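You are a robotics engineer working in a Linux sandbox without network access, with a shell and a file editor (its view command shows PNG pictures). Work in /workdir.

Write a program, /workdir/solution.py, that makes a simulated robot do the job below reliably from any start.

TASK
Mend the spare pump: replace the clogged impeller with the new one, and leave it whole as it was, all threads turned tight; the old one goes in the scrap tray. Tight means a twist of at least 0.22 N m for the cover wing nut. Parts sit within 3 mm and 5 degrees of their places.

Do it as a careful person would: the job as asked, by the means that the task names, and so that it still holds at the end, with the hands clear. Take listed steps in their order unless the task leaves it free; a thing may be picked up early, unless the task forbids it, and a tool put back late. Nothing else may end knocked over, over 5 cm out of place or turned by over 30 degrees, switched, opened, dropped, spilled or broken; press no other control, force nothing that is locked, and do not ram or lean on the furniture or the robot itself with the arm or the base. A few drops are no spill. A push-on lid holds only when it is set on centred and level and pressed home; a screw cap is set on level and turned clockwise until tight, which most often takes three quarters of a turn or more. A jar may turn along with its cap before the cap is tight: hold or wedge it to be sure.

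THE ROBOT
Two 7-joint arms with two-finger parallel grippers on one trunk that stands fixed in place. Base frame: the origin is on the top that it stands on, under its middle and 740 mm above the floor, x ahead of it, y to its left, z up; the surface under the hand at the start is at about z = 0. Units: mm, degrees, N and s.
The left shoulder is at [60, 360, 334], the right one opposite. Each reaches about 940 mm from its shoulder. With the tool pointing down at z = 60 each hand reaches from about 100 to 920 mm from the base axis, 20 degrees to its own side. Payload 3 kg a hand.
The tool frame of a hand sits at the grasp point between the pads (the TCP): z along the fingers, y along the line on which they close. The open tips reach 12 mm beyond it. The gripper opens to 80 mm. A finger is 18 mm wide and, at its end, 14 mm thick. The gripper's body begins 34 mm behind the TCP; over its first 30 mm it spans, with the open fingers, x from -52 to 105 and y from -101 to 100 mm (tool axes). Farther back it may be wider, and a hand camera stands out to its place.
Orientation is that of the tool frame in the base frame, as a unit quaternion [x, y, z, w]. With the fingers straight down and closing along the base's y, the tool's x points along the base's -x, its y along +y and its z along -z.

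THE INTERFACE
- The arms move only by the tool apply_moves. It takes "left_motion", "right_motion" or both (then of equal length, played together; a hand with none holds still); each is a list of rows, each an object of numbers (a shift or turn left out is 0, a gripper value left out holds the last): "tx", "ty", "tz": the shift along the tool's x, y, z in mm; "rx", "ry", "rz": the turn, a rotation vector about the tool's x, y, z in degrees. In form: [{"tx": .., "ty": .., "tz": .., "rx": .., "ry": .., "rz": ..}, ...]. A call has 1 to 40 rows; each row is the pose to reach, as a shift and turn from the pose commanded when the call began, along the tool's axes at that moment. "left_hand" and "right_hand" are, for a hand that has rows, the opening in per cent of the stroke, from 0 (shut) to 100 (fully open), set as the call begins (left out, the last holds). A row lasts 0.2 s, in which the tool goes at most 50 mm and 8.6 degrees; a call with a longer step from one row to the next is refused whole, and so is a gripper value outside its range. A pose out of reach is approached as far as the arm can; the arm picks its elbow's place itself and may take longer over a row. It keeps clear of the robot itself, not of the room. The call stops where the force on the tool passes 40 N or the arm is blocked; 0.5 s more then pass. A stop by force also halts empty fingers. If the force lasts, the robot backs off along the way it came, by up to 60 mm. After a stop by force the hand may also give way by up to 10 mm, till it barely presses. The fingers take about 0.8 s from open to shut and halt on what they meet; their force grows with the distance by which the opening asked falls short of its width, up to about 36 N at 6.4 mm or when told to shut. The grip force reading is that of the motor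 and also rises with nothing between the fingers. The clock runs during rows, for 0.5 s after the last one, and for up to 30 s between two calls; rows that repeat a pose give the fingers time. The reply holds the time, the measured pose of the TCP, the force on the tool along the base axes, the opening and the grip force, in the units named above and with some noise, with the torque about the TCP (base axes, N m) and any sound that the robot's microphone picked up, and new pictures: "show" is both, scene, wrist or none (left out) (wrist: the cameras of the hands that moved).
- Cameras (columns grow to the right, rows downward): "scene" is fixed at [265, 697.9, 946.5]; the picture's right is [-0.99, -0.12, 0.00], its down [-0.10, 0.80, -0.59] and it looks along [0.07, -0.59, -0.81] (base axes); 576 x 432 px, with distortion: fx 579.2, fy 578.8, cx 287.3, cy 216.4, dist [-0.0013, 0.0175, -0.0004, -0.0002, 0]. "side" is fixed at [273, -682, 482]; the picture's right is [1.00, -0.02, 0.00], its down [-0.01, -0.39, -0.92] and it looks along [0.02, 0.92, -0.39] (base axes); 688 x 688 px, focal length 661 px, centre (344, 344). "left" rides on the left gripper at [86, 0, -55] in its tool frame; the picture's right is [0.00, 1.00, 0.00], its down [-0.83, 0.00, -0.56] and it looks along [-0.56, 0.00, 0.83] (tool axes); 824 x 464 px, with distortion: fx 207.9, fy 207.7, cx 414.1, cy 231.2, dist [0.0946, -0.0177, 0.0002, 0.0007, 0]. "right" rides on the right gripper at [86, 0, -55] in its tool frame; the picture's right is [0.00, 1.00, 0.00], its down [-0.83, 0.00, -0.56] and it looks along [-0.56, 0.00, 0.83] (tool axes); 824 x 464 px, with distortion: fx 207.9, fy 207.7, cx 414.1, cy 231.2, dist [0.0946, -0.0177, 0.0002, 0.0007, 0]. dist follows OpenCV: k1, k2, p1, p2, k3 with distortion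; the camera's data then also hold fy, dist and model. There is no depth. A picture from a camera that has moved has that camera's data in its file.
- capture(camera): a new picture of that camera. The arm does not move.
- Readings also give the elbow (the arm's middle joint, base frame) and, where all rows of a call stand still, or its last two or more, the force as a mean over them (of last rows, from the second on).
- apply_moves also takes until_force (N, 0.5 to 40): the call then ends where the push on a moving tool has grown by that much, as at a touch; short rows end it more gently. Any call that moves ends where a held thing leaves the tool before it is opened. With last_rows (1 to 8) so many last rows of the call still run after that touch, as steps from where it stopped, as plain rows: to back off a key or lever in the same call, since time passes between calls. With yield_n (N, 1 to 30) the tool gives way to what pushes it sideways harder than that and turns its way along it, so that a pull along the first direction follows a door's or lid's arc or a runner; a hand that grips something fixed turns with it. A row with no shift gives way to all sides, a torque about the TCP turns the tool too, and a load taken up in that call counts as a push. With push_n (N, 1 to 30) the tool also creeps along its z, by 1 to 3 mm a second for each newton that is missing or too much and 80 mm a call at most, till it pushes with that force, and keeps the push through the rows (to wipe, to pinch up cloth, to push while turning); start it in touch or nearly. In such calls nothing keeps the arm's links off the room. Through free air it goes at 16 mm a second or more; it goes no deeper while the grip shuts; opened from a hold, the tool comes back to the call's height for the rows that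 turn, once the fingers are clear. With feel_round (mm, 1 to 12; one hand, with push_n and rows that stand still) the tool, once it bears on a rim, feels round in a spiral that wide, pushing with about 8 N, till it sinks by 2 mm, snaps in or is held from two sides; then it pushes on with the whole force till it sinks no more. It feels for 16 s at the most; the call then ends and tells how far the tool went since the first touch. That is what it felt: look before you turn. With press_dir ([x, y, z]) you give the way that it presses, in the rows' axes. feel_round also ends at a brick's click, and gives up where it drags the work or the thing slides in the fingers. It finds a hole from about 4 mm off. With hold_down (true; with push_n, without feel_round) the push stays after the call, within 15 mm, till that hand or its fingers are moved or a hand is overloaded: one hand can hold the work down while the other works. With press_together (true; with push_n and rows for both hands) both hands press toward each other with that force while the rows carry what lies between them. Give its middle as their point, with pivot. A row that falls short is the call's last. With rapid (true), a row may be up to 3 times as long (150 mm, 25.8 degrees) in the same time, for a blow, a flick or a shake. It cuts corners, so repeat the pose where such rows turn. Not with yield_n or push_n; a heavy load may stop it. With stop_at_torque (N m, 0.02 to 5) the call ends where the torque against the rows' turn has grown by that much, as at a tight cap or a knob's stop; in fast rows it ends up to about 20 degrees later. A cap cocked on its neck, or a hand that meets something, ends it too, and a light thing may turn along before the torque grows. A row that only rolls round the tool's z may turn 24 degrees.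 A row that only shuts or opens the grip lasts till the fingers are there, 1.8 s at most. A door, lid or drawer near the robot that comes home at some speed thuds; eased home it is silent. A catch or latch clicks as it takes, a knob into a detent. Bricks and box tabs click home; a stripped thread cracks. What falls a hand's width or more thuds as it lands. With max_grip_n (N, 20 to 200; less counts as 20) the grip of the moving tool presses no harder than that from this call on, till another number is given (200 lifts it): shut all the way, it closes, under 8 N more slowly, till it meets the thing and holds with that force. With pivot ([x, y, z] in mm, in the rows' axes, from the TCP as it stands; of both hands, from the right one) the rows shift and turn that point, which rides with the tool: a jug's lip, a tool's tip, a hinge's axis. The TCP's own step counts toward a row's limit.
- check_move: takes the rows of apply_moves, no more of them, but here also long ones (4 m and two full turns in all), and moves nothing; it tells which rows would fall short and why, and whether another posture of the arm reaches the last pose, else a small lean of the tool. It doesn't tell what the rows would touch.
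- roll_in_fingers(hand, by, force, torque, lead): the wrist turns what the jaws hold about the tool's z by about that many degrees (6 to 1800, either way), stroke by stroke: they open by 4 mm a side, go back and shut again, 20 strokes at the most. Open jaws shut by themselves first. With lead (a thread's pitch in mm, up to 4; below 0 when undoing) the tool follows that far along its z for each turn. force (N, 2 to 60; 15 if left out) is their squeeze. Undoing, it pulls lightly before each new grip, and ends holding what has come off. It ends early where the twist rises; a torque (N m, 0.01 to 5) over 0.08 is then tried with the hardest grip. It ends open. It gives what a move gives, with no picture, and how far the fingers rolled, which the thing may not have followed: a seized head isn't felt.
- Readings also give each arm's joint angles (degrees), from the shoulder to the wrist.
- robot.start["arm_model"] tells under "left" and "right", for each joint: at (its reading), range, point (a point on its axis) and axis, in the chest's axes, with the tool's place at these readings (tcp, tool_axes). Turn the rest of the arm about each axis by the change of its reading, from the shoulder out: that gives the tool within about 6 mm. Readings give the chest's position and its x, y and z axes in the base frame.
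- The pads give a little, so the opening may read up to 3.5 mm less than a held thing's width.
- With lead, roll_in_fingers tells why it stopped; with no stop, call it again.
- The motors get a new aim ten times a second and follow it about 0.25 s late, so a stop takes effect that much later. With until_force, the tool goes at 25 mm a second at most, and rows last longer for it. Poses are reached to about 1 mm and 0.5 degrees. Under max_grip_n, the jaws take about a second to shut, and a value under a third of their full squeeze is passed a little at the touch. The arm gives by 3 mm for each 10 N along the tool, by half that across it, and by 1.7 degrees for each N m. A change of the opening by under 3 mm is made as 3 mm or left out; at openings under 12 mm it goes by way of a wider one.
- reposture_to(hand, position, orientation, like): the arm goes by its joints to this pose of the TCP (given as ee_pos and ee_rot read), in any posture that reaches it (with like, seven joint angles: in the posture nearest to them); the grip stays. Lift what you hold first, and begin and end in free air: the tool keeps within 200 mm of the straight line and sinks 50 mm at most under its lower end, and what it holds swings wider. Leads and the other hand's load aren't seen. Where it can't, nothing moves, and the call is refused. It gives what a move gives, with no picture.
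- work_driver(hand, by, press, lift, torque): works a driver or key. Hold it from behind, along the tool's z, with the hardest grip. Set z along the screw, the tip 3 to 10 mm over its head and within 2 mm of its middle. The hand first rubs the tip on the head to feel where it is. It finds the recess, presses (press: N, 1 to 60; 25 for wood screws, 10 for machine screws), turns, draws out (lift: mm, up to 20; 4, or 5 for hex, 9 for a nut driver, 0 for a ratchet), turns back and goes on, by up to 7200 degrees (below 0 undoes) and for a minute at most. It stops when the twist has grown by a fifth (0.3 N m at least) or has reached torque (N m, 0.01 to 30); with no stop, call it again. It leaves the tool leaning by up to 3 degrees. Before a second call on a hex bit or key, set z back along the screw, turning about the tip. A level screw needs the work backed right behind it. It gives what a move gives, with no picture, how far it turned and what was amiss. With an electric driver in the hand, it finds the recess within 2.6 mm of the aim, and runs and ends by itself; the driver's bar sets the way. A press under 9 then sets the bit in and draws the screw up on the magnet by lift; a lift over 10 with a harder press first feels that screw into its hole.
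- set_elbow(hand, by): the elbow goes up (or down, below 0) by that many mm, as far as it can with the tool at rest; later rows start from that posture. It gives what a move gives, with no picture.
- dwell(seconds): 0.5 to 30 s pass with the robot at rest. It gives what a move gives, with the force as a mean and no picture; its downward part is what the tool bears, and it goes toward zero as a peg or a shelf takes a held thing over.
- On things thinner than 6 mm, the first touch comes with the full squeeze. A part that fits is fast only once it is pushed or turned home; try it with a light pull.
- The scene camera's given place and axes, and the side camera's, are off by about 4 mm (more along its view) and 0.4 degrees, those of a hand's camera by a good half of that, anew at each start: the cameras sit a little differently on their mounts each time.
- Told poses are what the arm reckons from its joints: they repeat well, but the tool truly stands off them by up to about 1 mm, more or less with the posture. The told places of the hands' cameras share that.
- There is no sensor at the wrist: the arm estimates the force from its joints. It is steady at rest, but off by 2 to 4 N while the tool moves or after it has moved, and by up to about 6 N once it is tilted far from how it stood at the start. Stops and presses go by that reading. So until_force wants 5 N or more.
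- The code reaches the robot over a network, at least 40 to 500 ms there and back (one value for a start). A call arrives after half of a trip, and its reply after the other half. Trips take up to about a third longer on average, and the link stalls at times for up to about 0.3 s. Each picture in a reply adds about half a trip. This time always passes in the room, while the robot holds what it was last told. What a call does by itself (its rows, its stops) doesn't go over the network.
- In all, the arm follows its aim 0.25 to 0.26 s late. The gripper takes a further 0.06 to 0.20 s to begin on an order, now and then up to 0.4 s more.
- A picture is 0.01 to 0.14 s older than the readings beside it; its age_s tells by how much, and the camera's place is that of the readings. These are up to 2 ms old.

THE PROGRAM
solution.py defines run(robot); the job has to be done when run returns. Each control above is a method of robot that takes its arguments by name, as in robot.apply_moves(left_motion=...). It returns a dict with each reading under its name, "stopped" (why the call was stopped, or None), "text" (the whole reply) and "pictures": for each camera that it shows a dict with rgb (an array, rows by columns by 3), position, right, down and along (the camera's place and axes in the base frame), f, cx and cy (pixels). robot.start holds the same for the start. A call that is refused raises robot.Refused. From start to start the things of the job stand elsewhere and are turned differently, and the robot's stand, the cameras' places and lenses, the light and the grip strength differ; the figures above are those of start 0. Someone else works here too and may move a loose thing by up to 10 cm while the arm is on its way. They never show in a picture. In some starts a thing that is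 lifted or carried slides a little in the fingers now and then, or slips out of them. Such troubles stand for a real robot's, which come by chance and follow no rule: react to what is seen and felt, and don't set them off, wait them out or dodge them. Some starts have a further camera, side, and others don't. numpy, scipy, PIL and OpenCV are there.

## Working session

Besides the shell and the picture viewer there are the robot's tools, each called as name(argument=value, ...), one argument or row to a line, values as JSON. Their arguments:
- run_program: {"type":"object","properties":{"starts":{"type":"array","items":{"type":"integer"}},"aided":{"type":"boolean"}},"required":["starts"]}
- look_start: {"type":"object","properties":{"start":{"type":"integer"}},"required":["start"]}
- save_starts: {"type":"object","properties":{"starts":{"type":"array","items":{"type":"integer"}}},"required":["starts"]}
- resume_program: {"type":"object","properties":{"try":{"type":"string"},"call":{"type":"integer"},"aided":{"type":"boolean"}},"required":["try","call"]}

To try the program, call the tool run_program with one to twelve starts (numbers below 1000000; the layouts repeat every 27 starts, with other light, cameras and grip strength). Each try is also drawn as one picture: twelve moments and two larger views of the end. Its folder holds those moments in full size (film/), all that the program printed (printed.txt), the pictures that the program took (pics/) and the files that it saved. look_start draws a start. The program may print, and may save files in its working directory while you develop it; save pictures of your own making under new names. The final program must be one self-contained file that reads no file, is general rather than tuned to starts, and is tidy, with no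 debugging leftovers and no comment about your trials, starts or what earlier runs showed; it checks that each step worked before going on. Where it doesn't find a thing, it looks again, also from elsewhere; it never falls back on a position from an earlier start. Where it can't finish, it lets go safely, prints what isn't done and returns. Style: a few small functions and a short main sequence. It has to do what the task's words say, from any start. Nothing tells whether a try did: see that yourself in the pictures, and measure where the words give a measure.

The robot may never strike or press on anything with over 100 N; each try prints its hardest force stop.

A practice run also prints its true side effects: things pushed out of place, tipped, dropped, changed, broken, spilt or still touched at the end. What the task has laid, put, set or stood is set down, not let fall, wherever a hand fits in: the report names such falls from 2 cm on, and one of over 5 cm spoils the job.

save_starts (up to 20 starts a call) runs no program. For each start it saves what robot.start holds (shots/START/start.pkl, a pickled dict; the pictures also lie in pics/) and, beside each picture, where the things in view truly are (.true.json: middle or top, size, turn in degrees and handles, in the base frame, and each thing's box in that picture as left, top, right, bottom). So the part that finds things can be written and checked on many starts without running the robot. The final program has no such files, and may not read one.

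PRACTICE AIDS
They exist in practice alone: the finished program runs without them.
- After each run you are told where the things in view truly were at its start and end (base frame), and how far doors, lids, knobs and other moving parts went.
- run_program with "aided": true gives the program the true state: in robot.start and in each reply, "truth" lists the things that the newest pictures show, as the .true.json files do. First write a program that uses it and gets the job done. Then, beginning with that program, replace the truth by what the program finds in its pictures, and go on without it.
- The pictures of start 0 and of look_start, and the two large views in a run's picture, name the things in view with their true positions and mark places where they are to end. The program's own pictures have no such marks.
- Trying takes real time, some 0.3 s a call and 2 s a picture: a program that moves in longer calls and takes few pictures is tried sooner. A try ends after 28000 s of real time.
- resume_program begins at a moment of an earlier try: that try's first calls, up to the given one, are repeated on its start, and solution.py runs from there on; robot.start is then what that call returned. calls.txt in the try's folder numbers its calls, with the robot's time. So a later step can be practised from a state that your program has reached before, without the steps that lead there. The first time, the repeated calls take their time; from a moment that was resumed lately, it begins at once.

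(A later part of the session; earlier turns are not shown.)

View /workdir/v/a.png

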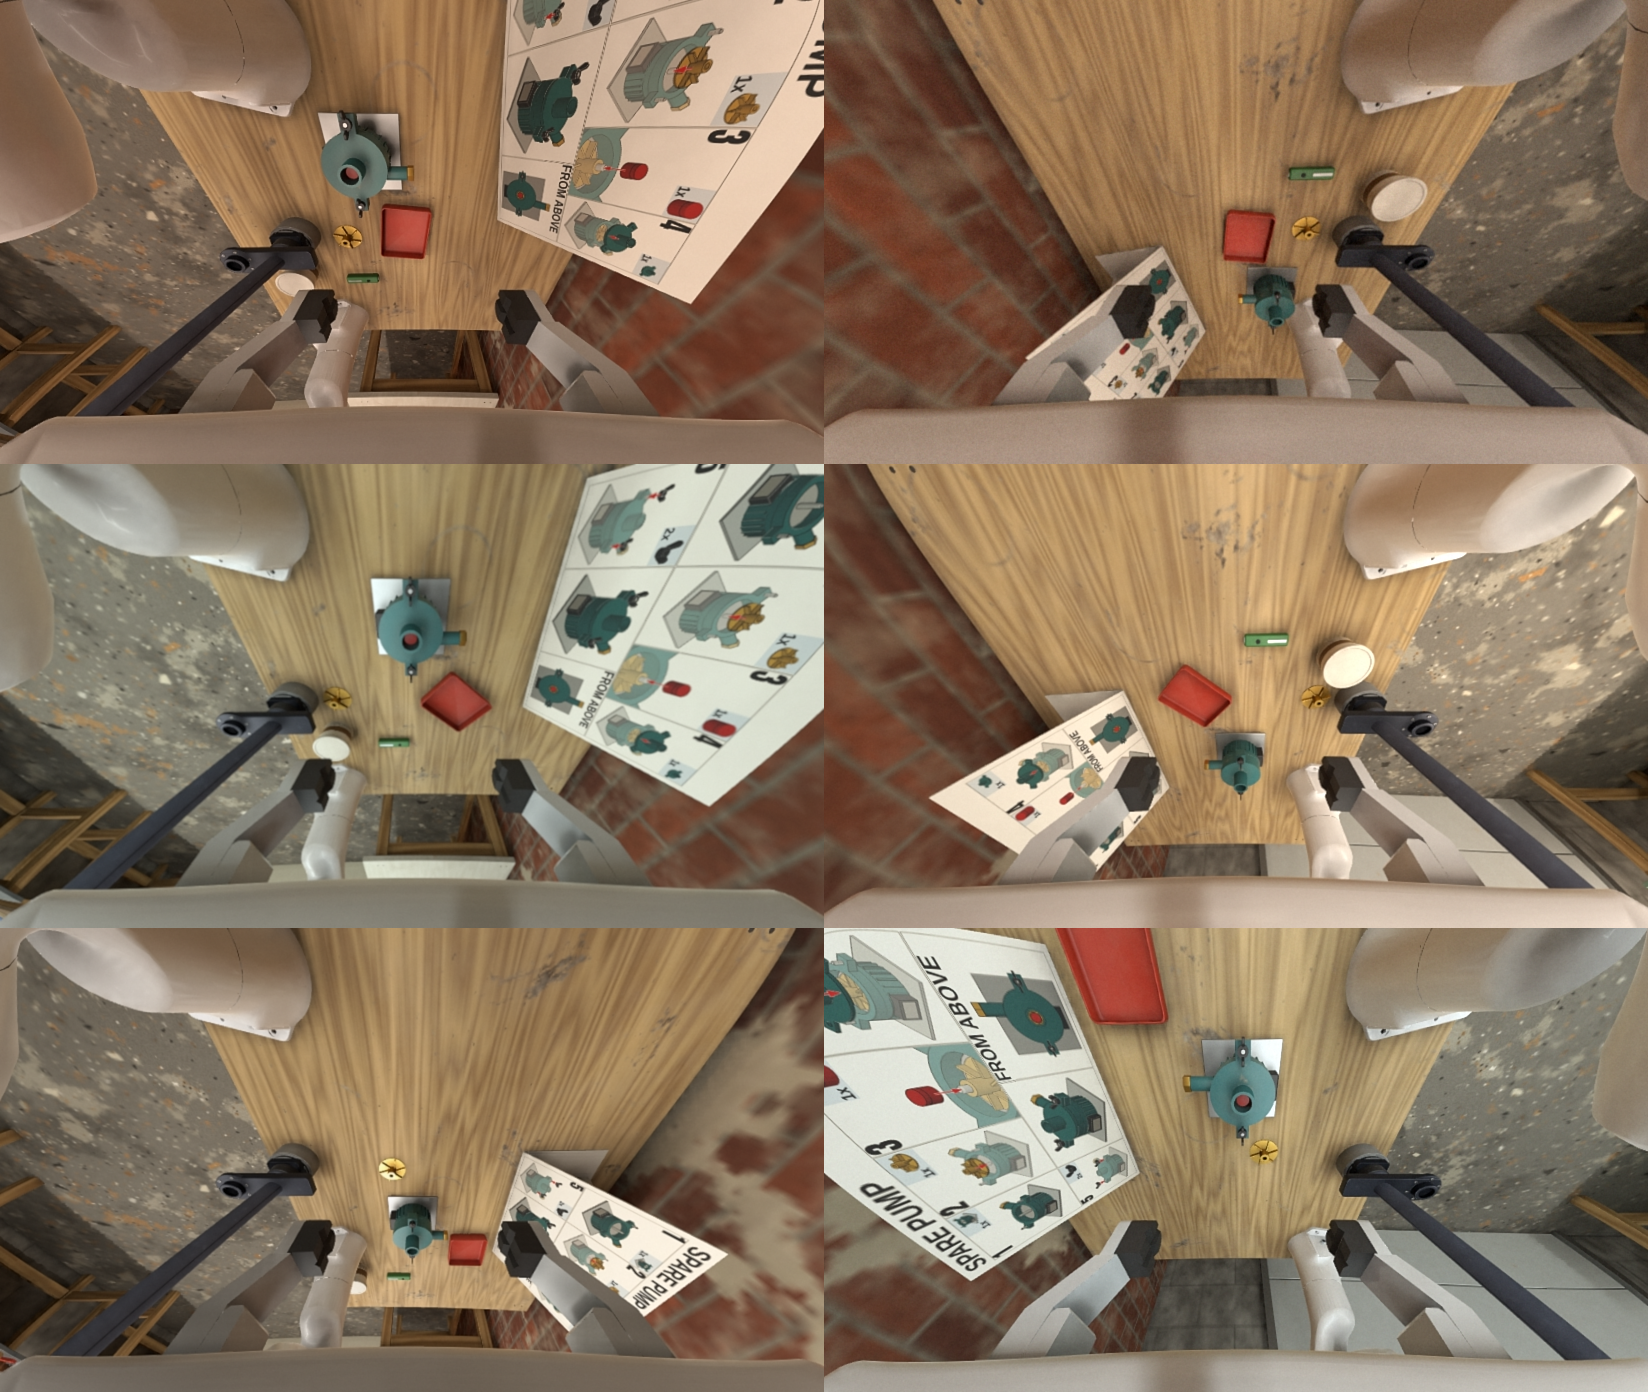

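View /workdir/start0/pics/000_scene.png

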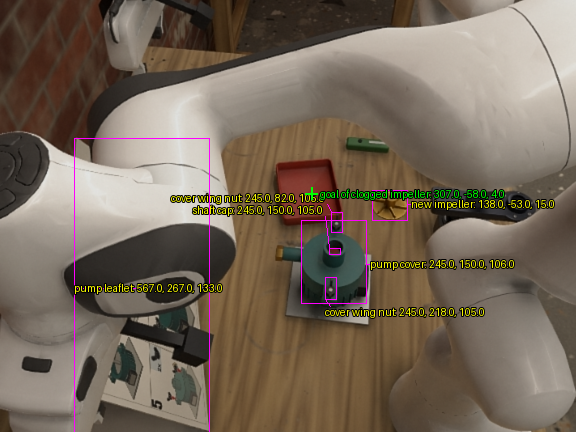

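```bash
cd /workdir && ls runs/013_start0 runs/014_start0 | head -40; cut -c1-210 runs/012_start0/printed.txt | tail -32; echo ======; cut -c1-200 runs/013_start0/printed.txt | tail -34
```

```text
runs/013_start0:
a0.pkl
b0.pkl
b1.pkl
b2.pkl
b3.pkl
b4.pkl
b5.pkl
calls.txt
film
film.png
pics
printed.txt
solution.py

runs/014_start0:
a0.pkl
a1.pkl
a2.pkl
calls.txt
film
film.png
pics
printed.txt
solution.py
to       t=290.6 p=[439.4, 88.9, 189.9] d=[-0.6 -1.1 -0.1] e=[ 0.2 -0.1 89.8] F=[-1.8, -0.5, -0.3] M=[-0.07, -0.29, -0.19] gap=64.3 gf=0.0 q7=-64.4 
to       t=292.0 p=[439.4, 88.6, 99.6] d=[-0.6 -1.4 -0.4] e=[ 0.  -0.2 89.7] F=[-0.3, -0.1, -0.5] M=[-0.05, -0.16, -0.03] gap=64.3 gf=0.1 q7=-69.5 
to       t=293.7 p=[439.6, 89.1, 43.2] d=[-0.4 -0.9  0.2] e=[ 0.  -0.2 89.7] F=[-1.4, -1.4, 0.4] M=[0.05, -0.26, -0.14] gap=64.3 gf=0.0 q7=-72.8 
fine     t=295.0 p=[440.4, 89.7, 43.0] d=[ 0.4 -0.3  0. ] e=[ 0.   0.2 90.2] F=[-2.6, 0.1, 0.8] M=[-0.15, -0.54, -0.03] gap=64.3 gf=0.1 q7=-72.7 
grip     t=296.8 p=[440.4, 89.6, 43.0] d=[ 0.4 -0.4  0. ] e=[ 0.   0.2 90.2] F=[-2.8, -0.2, 0.2] M=[-0.15, -0.5, -0.01] gap=38.1 gf=35.8 q7=-72.8 
to       t=299.3 p=[440.4, 91.2, 189.3] d=[ 0.4  1.2 -0.7] e=[ 0.   0.2 90.2] F=[-2.2, -0.6, -3.4] M=[0.05, -0.3, -0.12] gap=38.1 gf=35.9 q7=-63.9 
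to       t=301.1 p=[244.5, 151.2, 189.4] d=[-0.5  1.2 -0.6] e=[-0.1  0.2 90. ] F=[-0.9, -1.0, -3.3] M=[0.13, -0.26, 0.01] gap=38.1 gf=35.7 q7=-42.6 
to       t=302.4 p=[244.4, 150.3, 148.9] d=[-0.6  0.3 -1.1] e=[ 0.   0.2 90.2] F=[-0.5, -0.7, -2.3] M=[0.07, -0.17, -0.05] gap=38.1 gf=35.9 q7=-46.2 
fine     t=303.6 p=[245.5, 150.5, 149.7] d=[ 0.5  0.5 -0.3] e=[ 0.   0.2 90.2] F=[-1.0, -1.1, -3.5] M=[0.1, -0.24, -0.09] gap=38.1 gf=35.5 q7=-46.2 
   TRUTH {'name': 'pump cover', 'centre': [245.0, 151.0, 132.0], 'yaw': -90.0, 'tilt': 0, 'foot_top_z': [107.0, 158.0]}
to       t=307.8 p=[245.8, 150.3, 123.0] d=[0.8 0.3 5. ] e=[ 0.   0.2 90.2] F=[-1.2, -1.3, -3.9] M=[0.02, -0.36, -0.01] gap=38.1 gf=36.0 q7=-48.2 stopped in row 16 (right hand): the force on the tool changed by
       ["stopped in row 16 (right hand): the force on the tool changed by as much as was asked; the commanded pose now lies on the row's line, as far along as the tool got"]
   TRUTH {'name': 'pump cover', 'centre': [246.0, 151.0, 106.0], 'yaw': -90.0, 'tilt': 0, 'foot_top_z': [80.0, 131.0]}
grip     t=309.3 p=[245.9, 150.4, 123.0] d=[0.1 0.1 0. ] e=[ 0.   0.2 90.2] F=[-1.5, -1.3, -0.4] M=[0.01, -0.39, -0.03] gap=64.0 gf=0.1 q7=-48.2 
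to       t=310.4 p=[244.2, 149.8, 189.1] d=[-0.8 -0.2 -0.9] e=[ 0.   0.2 90.2] F=[-1.9, 0.2, -1.2] M=[0.03, -0.24, -0.15] gap=64.0 gf=0.1 q7=-42.4 
   TRUTH {'name': 'pump cover', 'centre': [246.0, 151.0, 106.0], 'yaw': -90.0, 'tilt': 0, 'foot_top_z': [80.0, 131.0]}
to       t=313.3 p=[428.0, -172.5, 189.0] d=[-2.  -1.5 -1. ] e=[ 0.2 -0.3 89.7] F=[-1.9, 0.8, -1.5] M=[-0.2, -0.19, -0.06] gap=40.0 gf=0.0 q7=-78.7 
to       t=314.8 p=[428.1, -171.1, 59.0] d=[-1.9 -0.1 -1. ] e=[ 0.1 -0.1 89.7] F=[-0.8, -0.9, 0.9] M=[0.02, -0.14, -0.05] gap=40.0 gf=0.0 q7=-33.3 
to       t=316.5 p=[428.5, -171.2, 12.3] d=[-1.5 -0.2 -0.7] e=[ 0.  -0.2 89.7] F=[-2.6, -0.4, 0.6] M=[-0.12, -0.37, 0.02] gap=40.0 gf=0.0 q7=-23.2 
fine     t=317.8 p=[429.5, -171.1, 13.1] d=[-0.5 -0.1  0.1] e=[-0.  -0.2 90.2] F=[-1.6, 0.7, 0.1] M=[-0.21, -0.23, -0.11] gap=40.0 gf=0.1 q7=-23.9 
grip     t=319.0 p=[429.5, -171.1, 13.1] d=[-0.5 -0.1  0.1] e=[-0.  -0.2 90.2] F=[-1.6, 0.7, 0.2] M=[-0.19, -0.21, -0.11] gap=16.0 gf=35.8 q7=-23.9 
to       t=321.2 p=[429.7, -171.3, 190.0] d=[-0.3 -0.3 -0. ] e=[-0.1  0.2 90.2] F=[-1.6, 0.0, -1.0] M=[-0.09, -0.32, -0.06] gap=16.0 gf=36.5 q7=-79.5 
to       t=324.2 p=[244.7, 80.9, 189.3] d=[-0.3 -1.1 -0.7] e=[ 0.000e+00 -1.000e-01  1.299e+02] F=[-2.0, -0.1, -0.8] M=[0.09, -0.34, -0.02] gap=16.0 gf=35.8 q7=-74.6 
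to       t=326.1 p=[244.7, 80.6, 189.4] d=[-0.3 -1.4 -0.6] e=[ -0.    0.  170.2] F=[-1.3, 0.6, -0.8] M=[-0.17, -0.23, 0.01] gap=16.0 gf=36.5 q7=-108.4 
to       t=327.5 p=[244.7, 80.6, 125.9] d=[-0.3 -1.4 -0.1] e=[ -0.   0. 170.] F=[-1.6, 0.5, -1.0] M=[-0.15, -0.29, -0.07] gap=16.0 gf=35.8 q7=-124.5 
fine     t=328.9 p=[245.2, 82.0, 125.8] d=[ 0.2  0.  -0.2] e=[ -0.   0. 170.] F=[-0.5, 0.3, -0.5] M=[-0.13, -0.2, -0.09] gap=16.0 gf=35.7 q7=-124.6 
   TRUTH {'name': 'cover wing nut', 'centre': [429.0, -240.0, 11.0], 'yaw': 89.0, 'tilt': 0, 'foot_top_z': [0.0, 23.0]}
   TRUTH {'name': 'cover wing nut', 'centre': [245.0, 82.0, 124.0], 'yaw': -8.0, 'tilt': 0, 'foot_top_z': [112.0, 135.0]}
to       t=332.4 p=[245.0, 82.1, 114.8] d=[0.  0.1 6.8] e=[ -0.   0. 170.] F=[-1.1, 0.0, 1.3] M=[-0.03, -0.16, 0.06] gap=16.0 gf=35.4 q7=-126.5 stopped in row 12 (right hand): the force on the tool changed by a
       ["stopped in row 12 (right hand): the force on the tool changed by as much as was asked; the commanded pose now lies on the row's line, as far along as the tool got"]
   TRUTH {'name': 'cover wing nut', 'centre': [429.0, -240.0, 11.0], 'yaw': 89.0, 'tilt': 0, 'foot_top_z': [0.0, 23.0]}
   TRUTH {'name': 'cover wing nut', 'centre': [245.0, 82.0, 113.0], 'yaw': -8.0, 'tilt': 0, 'foot_top_z': [101.0, 124.0]}
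======
to       t=333.4 p=[245.1, 81.8, 114.6] d=[0. 0. 1.] e=[ -0.   0. 170.] F=[-1.5, -0.8, 4.4] M=[-0.07, -0.16, 0.05] gap=16.0 gf=35.7 q7=-126.6 
roll     t=334.9 p=[245.0, 81.8, 114.4] d=[-0.1  0.   1.1] e=[ 0.2  0.  84.9] F=[-1.6, -1.9, 3.1] M=[-0.02, -0.27, 0.02] gap=16.0 gf=36.2 q7=-52.8 
   NUT [245.0, 82.0, 112.0] -93.0 0 [101.0, 124.0]
roll     t=336.6 p=[244.9, 81.8, 114.1] d=[-0.2  0.   1.1] e=[ 0.2  0.  -0.3] F=[-2.5, -2.7, 3.7] M=[0.11, -0.28, 0.06] gap=16.0 gf=35.8 q7=26.2 
   NUT [245.0, 82.0, 112.0] -178.0 0 [101.0, 123.0]
to       t=338.1 p=[244.9, 81.8, 114.1] d=[-0.2  0.  -0.9] e=[ 0.1  0.  -0.1] F=[-1.9, -1.1, -2.1] M=[0.12, -0.29, 0.01] gap=16.0 gf=36.1 q7=26.1 
   NUT [245.0, 82.0, 112.0] -178.0 0 [101.0, 123.0]
to       t=339.6 p=[244.9, 81.8, 114.1] d=[-0.2  0.  -1.9] e=[ 0.1  0.  -0.1] F=[-1.9, -0.7, -5.8] M=[0.15, -0.29, 0.01] gap=16.0 gf=35.8 q7=26.1 
   NUT [245.0, 82.0, 112.0] -178.0 0 [101.0, 123.0]
to       t=341.1 p=[244.9, 81.8, 114.1] d=[-0.2  0.   0.1] e=[ 0.1  0.  -0.1] F=[-2.7, -1.7, 0.6] M=[0.12, -0.29, -0.01] gap=16.0 gf=36.6 q7=26.1 
   NUT [245.0, 82.0, 112.0] -178.0 0 [101.0, 123.0]
grip     t=342.4 p=[244.9, 81.9, 114.1] d=[-0.2  0.1  0.1] e=[ 0.1  0.  -0.1] F=[-2.5, -1.2, 0.9] M=[0.1, -0.28, 0.04] gap=30.1 gf=0.0 q7=26.1 
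to       t=344.3 p=[245.0, 82.1, 150.1] d=[0.  0.1 0.1] e=[ 0.   0.1 45. ] F=[-2.1, -0.4, -1.8] M=[0.03, -0.2, -0.08] gap=30.1 gf=0.1 q7=-11.5 
to       t=346.1 p=[245.2, 82.8, 150.2] d=[0.2 0.8 0.2] e=[-0.1  0.1 90.2] F=[-2.0, -1.2, -0.4] M=[0.07, -0.27, -0.11] gap=0.0 gf=27.7 q7=-49.0 
   NUT [245.0, 82.0, 112.0] -178.0 0 [101.0, 123.0]
to       t=347.6 p=[245.0, 63.6, 150.5] d=[-0.7  0.6  0.5] e=[-0.1  0.1 89.8] F=[-0.7, 1.2, -0.2] M=[-0.22, -0.2, -0.04] gap=0.0 gf=27.9 q7=-48.9 
fine     t=348.9 p=[246.6, 62.6, 150.4] d=[ 0.9 -0.4  0.4] e=[-0.1  0.1 90.3] F=[-1.1, -0.9, -1.1] M=[-0.08, -0.25, -0.02] gap=0.0 gf=27.7 q7=-50.0 
to       t=350.2 p=[246.3, 62.7, 123.5] d=[ 0.6 -0.3 -0.5] e=[-0.1  0.1 90.3] F=[-1.5, -0.5, -0.1] M=[-0.01, -0.19, -0.1] gap=0.0 gf=27.8 q7=-53.2 
fine     t=351.4 p=[246.0, 62.7, 124.6] d=[ 0.3 -0.3  0.6] e=[-0.1  0.1 89.8] F=[-0.9, 0.1, -0.2] M=[-0.16, -0.09, -0.05] gap=0.0 gf=27.5 q7=-52.6 
crank    t=358.9 p=[245.4, 63.4, 123.4] d=[-0.3  0.4  0.7] e=[ 0.1 -0.2 89.8] F=[3.1, -2.0, -0.6] M=[0.04, -0.12, -0.13] gap=0.0 gf=27.7 q7=-53.2 
   NUT [245.0, 82.0, 111.0] -149.0 0 [100.0, 122.0]
crank    t=365.8 p=[245.2, 63.0, 122.6] d=[-0.5  0.   1.1] e=[ 0.2 -0.3 89.8] F=[-0.7, 1.0, 0.4] M=[-0.17, -0.17, 0.03] gap=0.0 gf=27.9 q7=-53.5 
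   NUT [245.0, 82.0, 110.0] -150.0 0 [98.0, 121.0]
crank    t=372.7 p=[244.9, 63.2, 121.1] d=[-0.8  0.2  0.8] e=[ 0.2 -0.3 89.8] F=[-0.9, 0.5, -0.3] M=[-0.04, -0.27, -0.02] gap=0.0 gf=28.2 q7=-53.8 
   NUT [245.0, 82.0, 108.0] -150.0 0 [97.0, 120.0]
crank    t=379.6 p=[245.5, 63.1, 119.5] d=[-0.2  0.1  0.5] e=[ 0.2 -0.3 89.8] F=[1.5, -0.8, 0.1] M=[-0.06, -0.09, -0.07] gap=0.0 gf=27.4 q7=-54.2 
   NUT [245.0, 82.0, 107.0] -150.0 0 [96.0, 118.0]
crank    t=386.6 p=[245.9, 63.4, 118.7] d=[0.2 0.4 1. ] e=[ 0.2 -0.3 89.8] F=[-0.4, -0.6, 0.5] M=[0.03, -0.13, 0.03] gap=0.0 gf=27.9 q7=-54.6 
   NUT [245.0, 82.0, 106.0] -150.0 0 [95.0, 117.0]
crank    t=392.2 p=[269.0, 90.9, 117.9] d=[23.3 27.9  1.4] e=[ 0.2 -0.3 89.8] F=[-2.8, -0.2, -1.1] M=[-0.02, -0.32, -0.12] gap=0.0 gf=27.3 q7=-56.3 stopped in row 10 (right hand): the force on the too
       ["stopped in row 10 (right hand): the force on the tool changed by as much as was asked; the commanded pose now lies on the row's line, as far along as the tool got"]
   NUT [245.0, 82.0, 105.0] -9.0 0 [94.0, 116.0]
```

```bash
cd /workdir && cut -c1-175 runs/014_start0/printed.txt | awk '/^t[0-9]/{printf "%s ", $0; next} /NUT/{print $5,$6; next} {print}' | sed 's/p=\[[^]]*\]//' | tail -28; cut -c1-175 runs/015_start0/printed.txt | awk '/^t[0-9]/{printf "%s ", $0; next} /NUT/{print $2,$3,$4,$5,$6; next} {print}' | sed 's/p=\[[^]]*\]//' | tail -20
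```

```text
to       t=398.5  d=[ 0.3 -0.3 -0.1] e=[-1.000e-01 -1.000e-01  1.708e+02] F=[-2.2, -0.3, 1.4] M=[-0.09, -0.33, 0.0] gap=30.1 gf=0.1 q7=-127.0 
fine     t=399.7  d=[0.  0.7 0.2] e=[  0.5   0.  171.3] F=[-0.9, -0.9, 0.1] M=[0.09, -0.12, -0.08] gap=30.1 gf=0.0 q7=-126.9 
grip     t=401.2  d=[-0.1 -0.1 -0.1] e=[  0.5   0.  171.3] F=[-2.4, -3.2, 0.4] M=[-0.11, -0.32, 0.09] gap=16.0 gf=36.1 q7=-126.9 
-9.0 0
grip     t=402.7  d=[-0.1 -0.1 -0.1] e=[  0.5   0.  171.3] F=[-2.3, -4.0, 0.3] M=[0.11, -0.2, 0.02] gap=16.0 gf=36.7 q7=-127.0 
t0       t=404.0  d=[-0.1 -0.1 -0.1] e=[  0.3   0.  167.6] F=[-1.8, -0.6, 0.6] M=[0.06, -0.11, 0.18] gap=16.0 gf=36.4 q7=-123.9  -12.0 0
t1       t=405.5  d=[ 0.  -0.1 -0.1] e=[  0.2   0.  163.3] F=[-2.4, -0.3, 1.0] M=[-0.14, -0.26, 0.12] gap=16.0 gf=35.8 q7=-120.3  -15.0 0
t2       t=407.0  d=[-0.2 -0.1 -0.1] e=[ 1.000e-01 -1.000e-01  1.593e+02] F=[0.4, -0.4, -0.5] M=[0.14, -0.01, 0.07] gap=16.0 gf=36.3 q7=-117.0  -15.0 0
t3       t=408.6  d=[-0.1 -0.1 -0.1] e=[  0.2   0.  155.2] F=[-1.4, 0.7, 0.9] M=[-0.3, -0.13, 0.08] gap=15.7 gf=36.6 q7=-113.2  -15.0 0
t4       t=410.1  d=[-0.1 -0.1 -0.1] e=[  0.    0.  151.2] F=[-0.7, -0.5, 0.4] M=[-0.14, -0.19, -0.01] gap=15.4 gf=35.9 q7=-109.9  -15.0 0
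t5       t=411.6  d=[-0.2  0.  -0.1] e=[  0.    0.  147.4] F=[-1.8, 0.6, 0.0] M=[0.06, -0.26, -0.04] gap=15.4 gf=36.1 q7=-106.5  -15.0 0
t6       t=413.1  d=[ 0.  -0.2 -0.1] e=[  0.    0.  143.4] F=[-2.0, -1.3, 1.2] M=[-0.17, -0.23, 0.12] gap=15.0 gf=36.3 q7=-103.2  -15.0 0
t7       t=414.7  d=[-0.1 -0.1 -0.1] e=[1.000e-01 0.000e+00 1.397e+02] F=[-1.4, -0.7, -0.4] M=[0.03, -0.3, 0.21] gap=15.0 gf=35.6 q7=-99.8  -17.0 0
t8       t=416.3  d=[-0.2  0.  -0.1] e=[1.000e-01 0.000e+00 1.353e+02] F=[-1.4, 0.0, -0.5] M=[0.12, -0.46, 0.01] gap=15.0 gf=36.5 q7=-96.1  -20.0 0
t9       t=417.8  d=[-0.2  0.  -0.1] e=[ 0.000e+00 -1.000e-01  1.316e+02] F=[-0.5, -1.5, 0.0] M=[-0.12, -0.08, 0.15] gap=15.0 gf=36.2 q7=-93.0  -23.0 0
t10      t=419.4  d=[-0.2  0.1 -0.1] e=[  0.   0. 128.] F=[-0.6, -1.0, 0.6] M=[0.0, -0.35, 0.3] gap=15.4 gf=35.8 q7=-89.8  -25.0 0
t11      t=420.9  d=[-0.2  0.  -0.1] e=[1.000e-01 2.000e-01 1.235e+02] F=[-2.9, -1.4, -0.4] M=[0.15, -0.63, 0.09] gap=15.4 gf=35.9 q7=-85.8  -25.0 0
t12      t=422.4  d=[-0.1 -0.1 -0.1] e=[  0.    0.2 119.6] F=[0.5, 0.4, -0.7] M=[-0.15, -0.02, 0.09] gap=15.7 gf=36.0 q7=-82.3  -28.0 0
t13      t=423.9  d=[-0.1 -0.1 -0.1] e=[  0.    0.2 115.9] F=[-1.3, -2.1, -0.6] M=[0.15, 0.04, 0.44] gap=15.7 gf=36.5 q7=-78.6  -32.0 0
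t14      t=425.4  d=[-0.1 -0.1 -0.1] e=[  0.    0.2 111.9] F=[-0.9, -1.2, -0.6] M=[0.11, 0.09, 0.28] gap=15.7 gf=35.8 q7=-75.1  -35.0 0
t15      t=427.0  d=[-0.1 -0.1 -0.1] e=[  0.    0.2 108.1] F=[-2.4, -0.2, -1.2] M=[-0.07, -0.56, 0.31] gap=15.7 gf=36.6 q7=-71.9  -38.0 0
t16      t=428.5  d=[-0.1 -0.1 -0.1] e=[  0.    0.2 104.4] F=[-1.7, -1.8, 1.2] M=[0.15, -0.17, 0.53] gap=16.0 gf=36.1 q7=-68.7  -42.0 0
t17      t=430.0  d=[-0.1 -0.1 -0.1] e=[  0.    0.2 100.1] F=[-0.1, 0.5, -0.5] M=[-0.28, -0.37, 0.46] gap=16.0 gf=36.4 q7=-65.1  -46.0 0
t18      t=431.5  d=[-0.1 -0.1 -0.1] e=[ 0.   0.2 96.5] F=[-1.0, -1.5, 0.9] M=[-0.15, -0.3, 0.46] gap=16.0 gf=35.7 q7=-61.8  -49.0 0
t19      t=433.0  d=[-0.1 -0.1 -0.1] e=[ 0.   0.2 92.8] F=[-0.9, -0.1, 0.0] M=[0.15, -0.1, 0.93] gap=16.0 gf=35.3 q7=-58.5  -53.0 0
t20      t=434.6  d=[-0.1 -0.1 -0.1] e=[-0.   0.2 88.5] F=[-0.5, 0.8, -1.0] M=[-0.37, -0.48, 0.84] gap=16.0 gf=35.7 q7=-54.9  -56.0 0
t21      t=436.1  d=[-0.1 -0.1 -0.1] e=[-0.   0.2 85.1] F=[0.5, -0.2, -0.3] M=[0.32, -0.1, 1.15] gap=16.3 gf=36.4 q7=-51.8  -60.0 0
-60.0 0
dwell    t=437.2  d=[0. 0. 0.] e=[-0.   0.2 84.5] F=[0.0, -0.8, -0.3] M=[0.37, -0.04, 0.88] gap=16.3 gf=35.4 q7=-51.4 
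dwell    t=438.4  d=[0. 0. 0.] e=[-0.   0.2 84.3] F=[-1.1, -1.2, -0.2] M=[-0.09, -0.29, 0.51] gap=16.3 gf=35.9 q7=-51.2 
dwell    t=439.6  d=[0. 0. 0.] e=[-0.   0.2 84.2] F=[-1.3, -2.6, 1.3] M=[0.07, -0.13, 0.42] gap=16.3 gf=35.7 q7=-51.1 
dwell    t=442.3  d=[0. 0. 0.] e=[-0.   0.2 84.2] F=[-1.0, -2.6, 1.0] M=[0.17, -0.08, 0.37] gap=16.0 gf=35.6 q7=-51.0 
dwell    t=444.9  d=[0. 0. 0.] e=[-0.   0.2 84.1] F=[-0.2, -2.0, -0.4] M=[0.39, -0.02, 0.45] gap=16.0 gf=36.1 q7=-50.9 
t0 77    t=446.3  d=[0. 0. 0.] e=[-0.   0.2 79. ] F=[-1.4, -2.8, 1.4] M=[0.05, -0.19, 0.88] gap=16.3 gf=35.8 q7=-46.3  [245.0, 82.0, 105.0] -66.0 0
t1 71    t=447.8  d=[-0.1  0.   0. ] e=[-0.1  0.2 73.2] F=[-0.2, -2.8, 1.1] M=[0.37, -0.1, 1.34] gap=16.3 gf=36.1 q7=-41.3  [245.0, 82.0, 105.0] -71.0 0
t2 65    t=449.3  d=[-0.2  0.   0. ] e=[-0.1  0.2 67.5] F=[-2.1, -4.5, 2.1] M=[0.52, -0.3, 1.3] gap=16.6 gf=36.5 q7=-36.2  [245.0, 82.0, 105.0] -76.0 0
t3 59    t=450.8  d=[-0.7  0.   0. ] e=[-0.1  0.2 61.5] F=[-1.5, -4.4, 1.7] M=[0.65, -0.16, 1.26] gap=16.6 gf=36.2 q7=-30.8  [244.0, 82.0, 105.0] -82.0 0
t4 53    t=452.3  d=[-0.8  0.1  0. ] e=[-0.   0.4 55.7] F=[-5.4, -4.5, 2.5] M=[-0.07, -0.21, 1.23] gap=17.6 gf=36.2 q7=-25.5  [244.0, 82.0, 105.0] -86.0 0
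t5 47    t=453.9  d=[-0.9  0.3  0. ] e=[-0.3  0.2 49.8] F=[-6.4, -4.3, 1.3] M=[0.38, -0.27, 1.39] gap=18.9 gf=36.0 q7=-20.0  [244.0, 82.0, 105.0] -90.0 0
t6 41    t=455.4  d=[-1.   0.3  0. ] e=[-0.3  0.4 43.9] F=[-4.8, -3.1, 0.0] M=[0.43, -0.28, 1.63] gap=19.8 gf=35.8 q7=-14.6  [244.0, 82.0, 105.0] -94.0 0
t7 35    t=456.9  d=[-1.8  0.7  0.2] e=[-0.3  0.2 38.2] F=[-3.6, -0.9, -0.3] M=[0.24, -0.12, 1.67] gap=20.5 gf=36.4 q7=-9.4  [243.0, 82.0, 105.0] -99.0 0
t8 29    t=458.4  d=[-2.4  1.3  0. ] e=[-0.2  0.3 32.3] F=[-8.7, -1.0, -0.1] M=[0.65, -0.33, 1.59] gap=21.4 gf=35.9 q7=-4.0  [242.0, 83.0, 105.0] -104.0 0
t9 23    t=460.0  d=[-3.5  1.9 -0.1] e=[-0.4 -0.  26.2] F=[-6.8, 2.4, -0.3] M=[0.45, -0.36, 1.6] gap=22.1 gf=36.3 q7=1.9  [241.0, 83.0, 105.0] -108.0 0
t10 17   t=461.5  d=[-4.4  2.9 -0.3] e=[ 0.   0.  19.8] F=[-13.4, 2.4, 3.7] M=[-0.4, -0.05, 1.53] gap=22.7 gf=36.1 q7=7.6  [240.0, 84.0, 105.0] -114.0 0
t11 11   t=463.1  d=[-5.3  4.4 -0.1] e=[ 0.   0.  13.9] F=[-16.3, 5.9, 1.8] M=[0.49, -0.54, 1.48] gap=22.7 gf=36.3 q7=13.2  [239.0, 86.0, 105.0] -120.0 0
```

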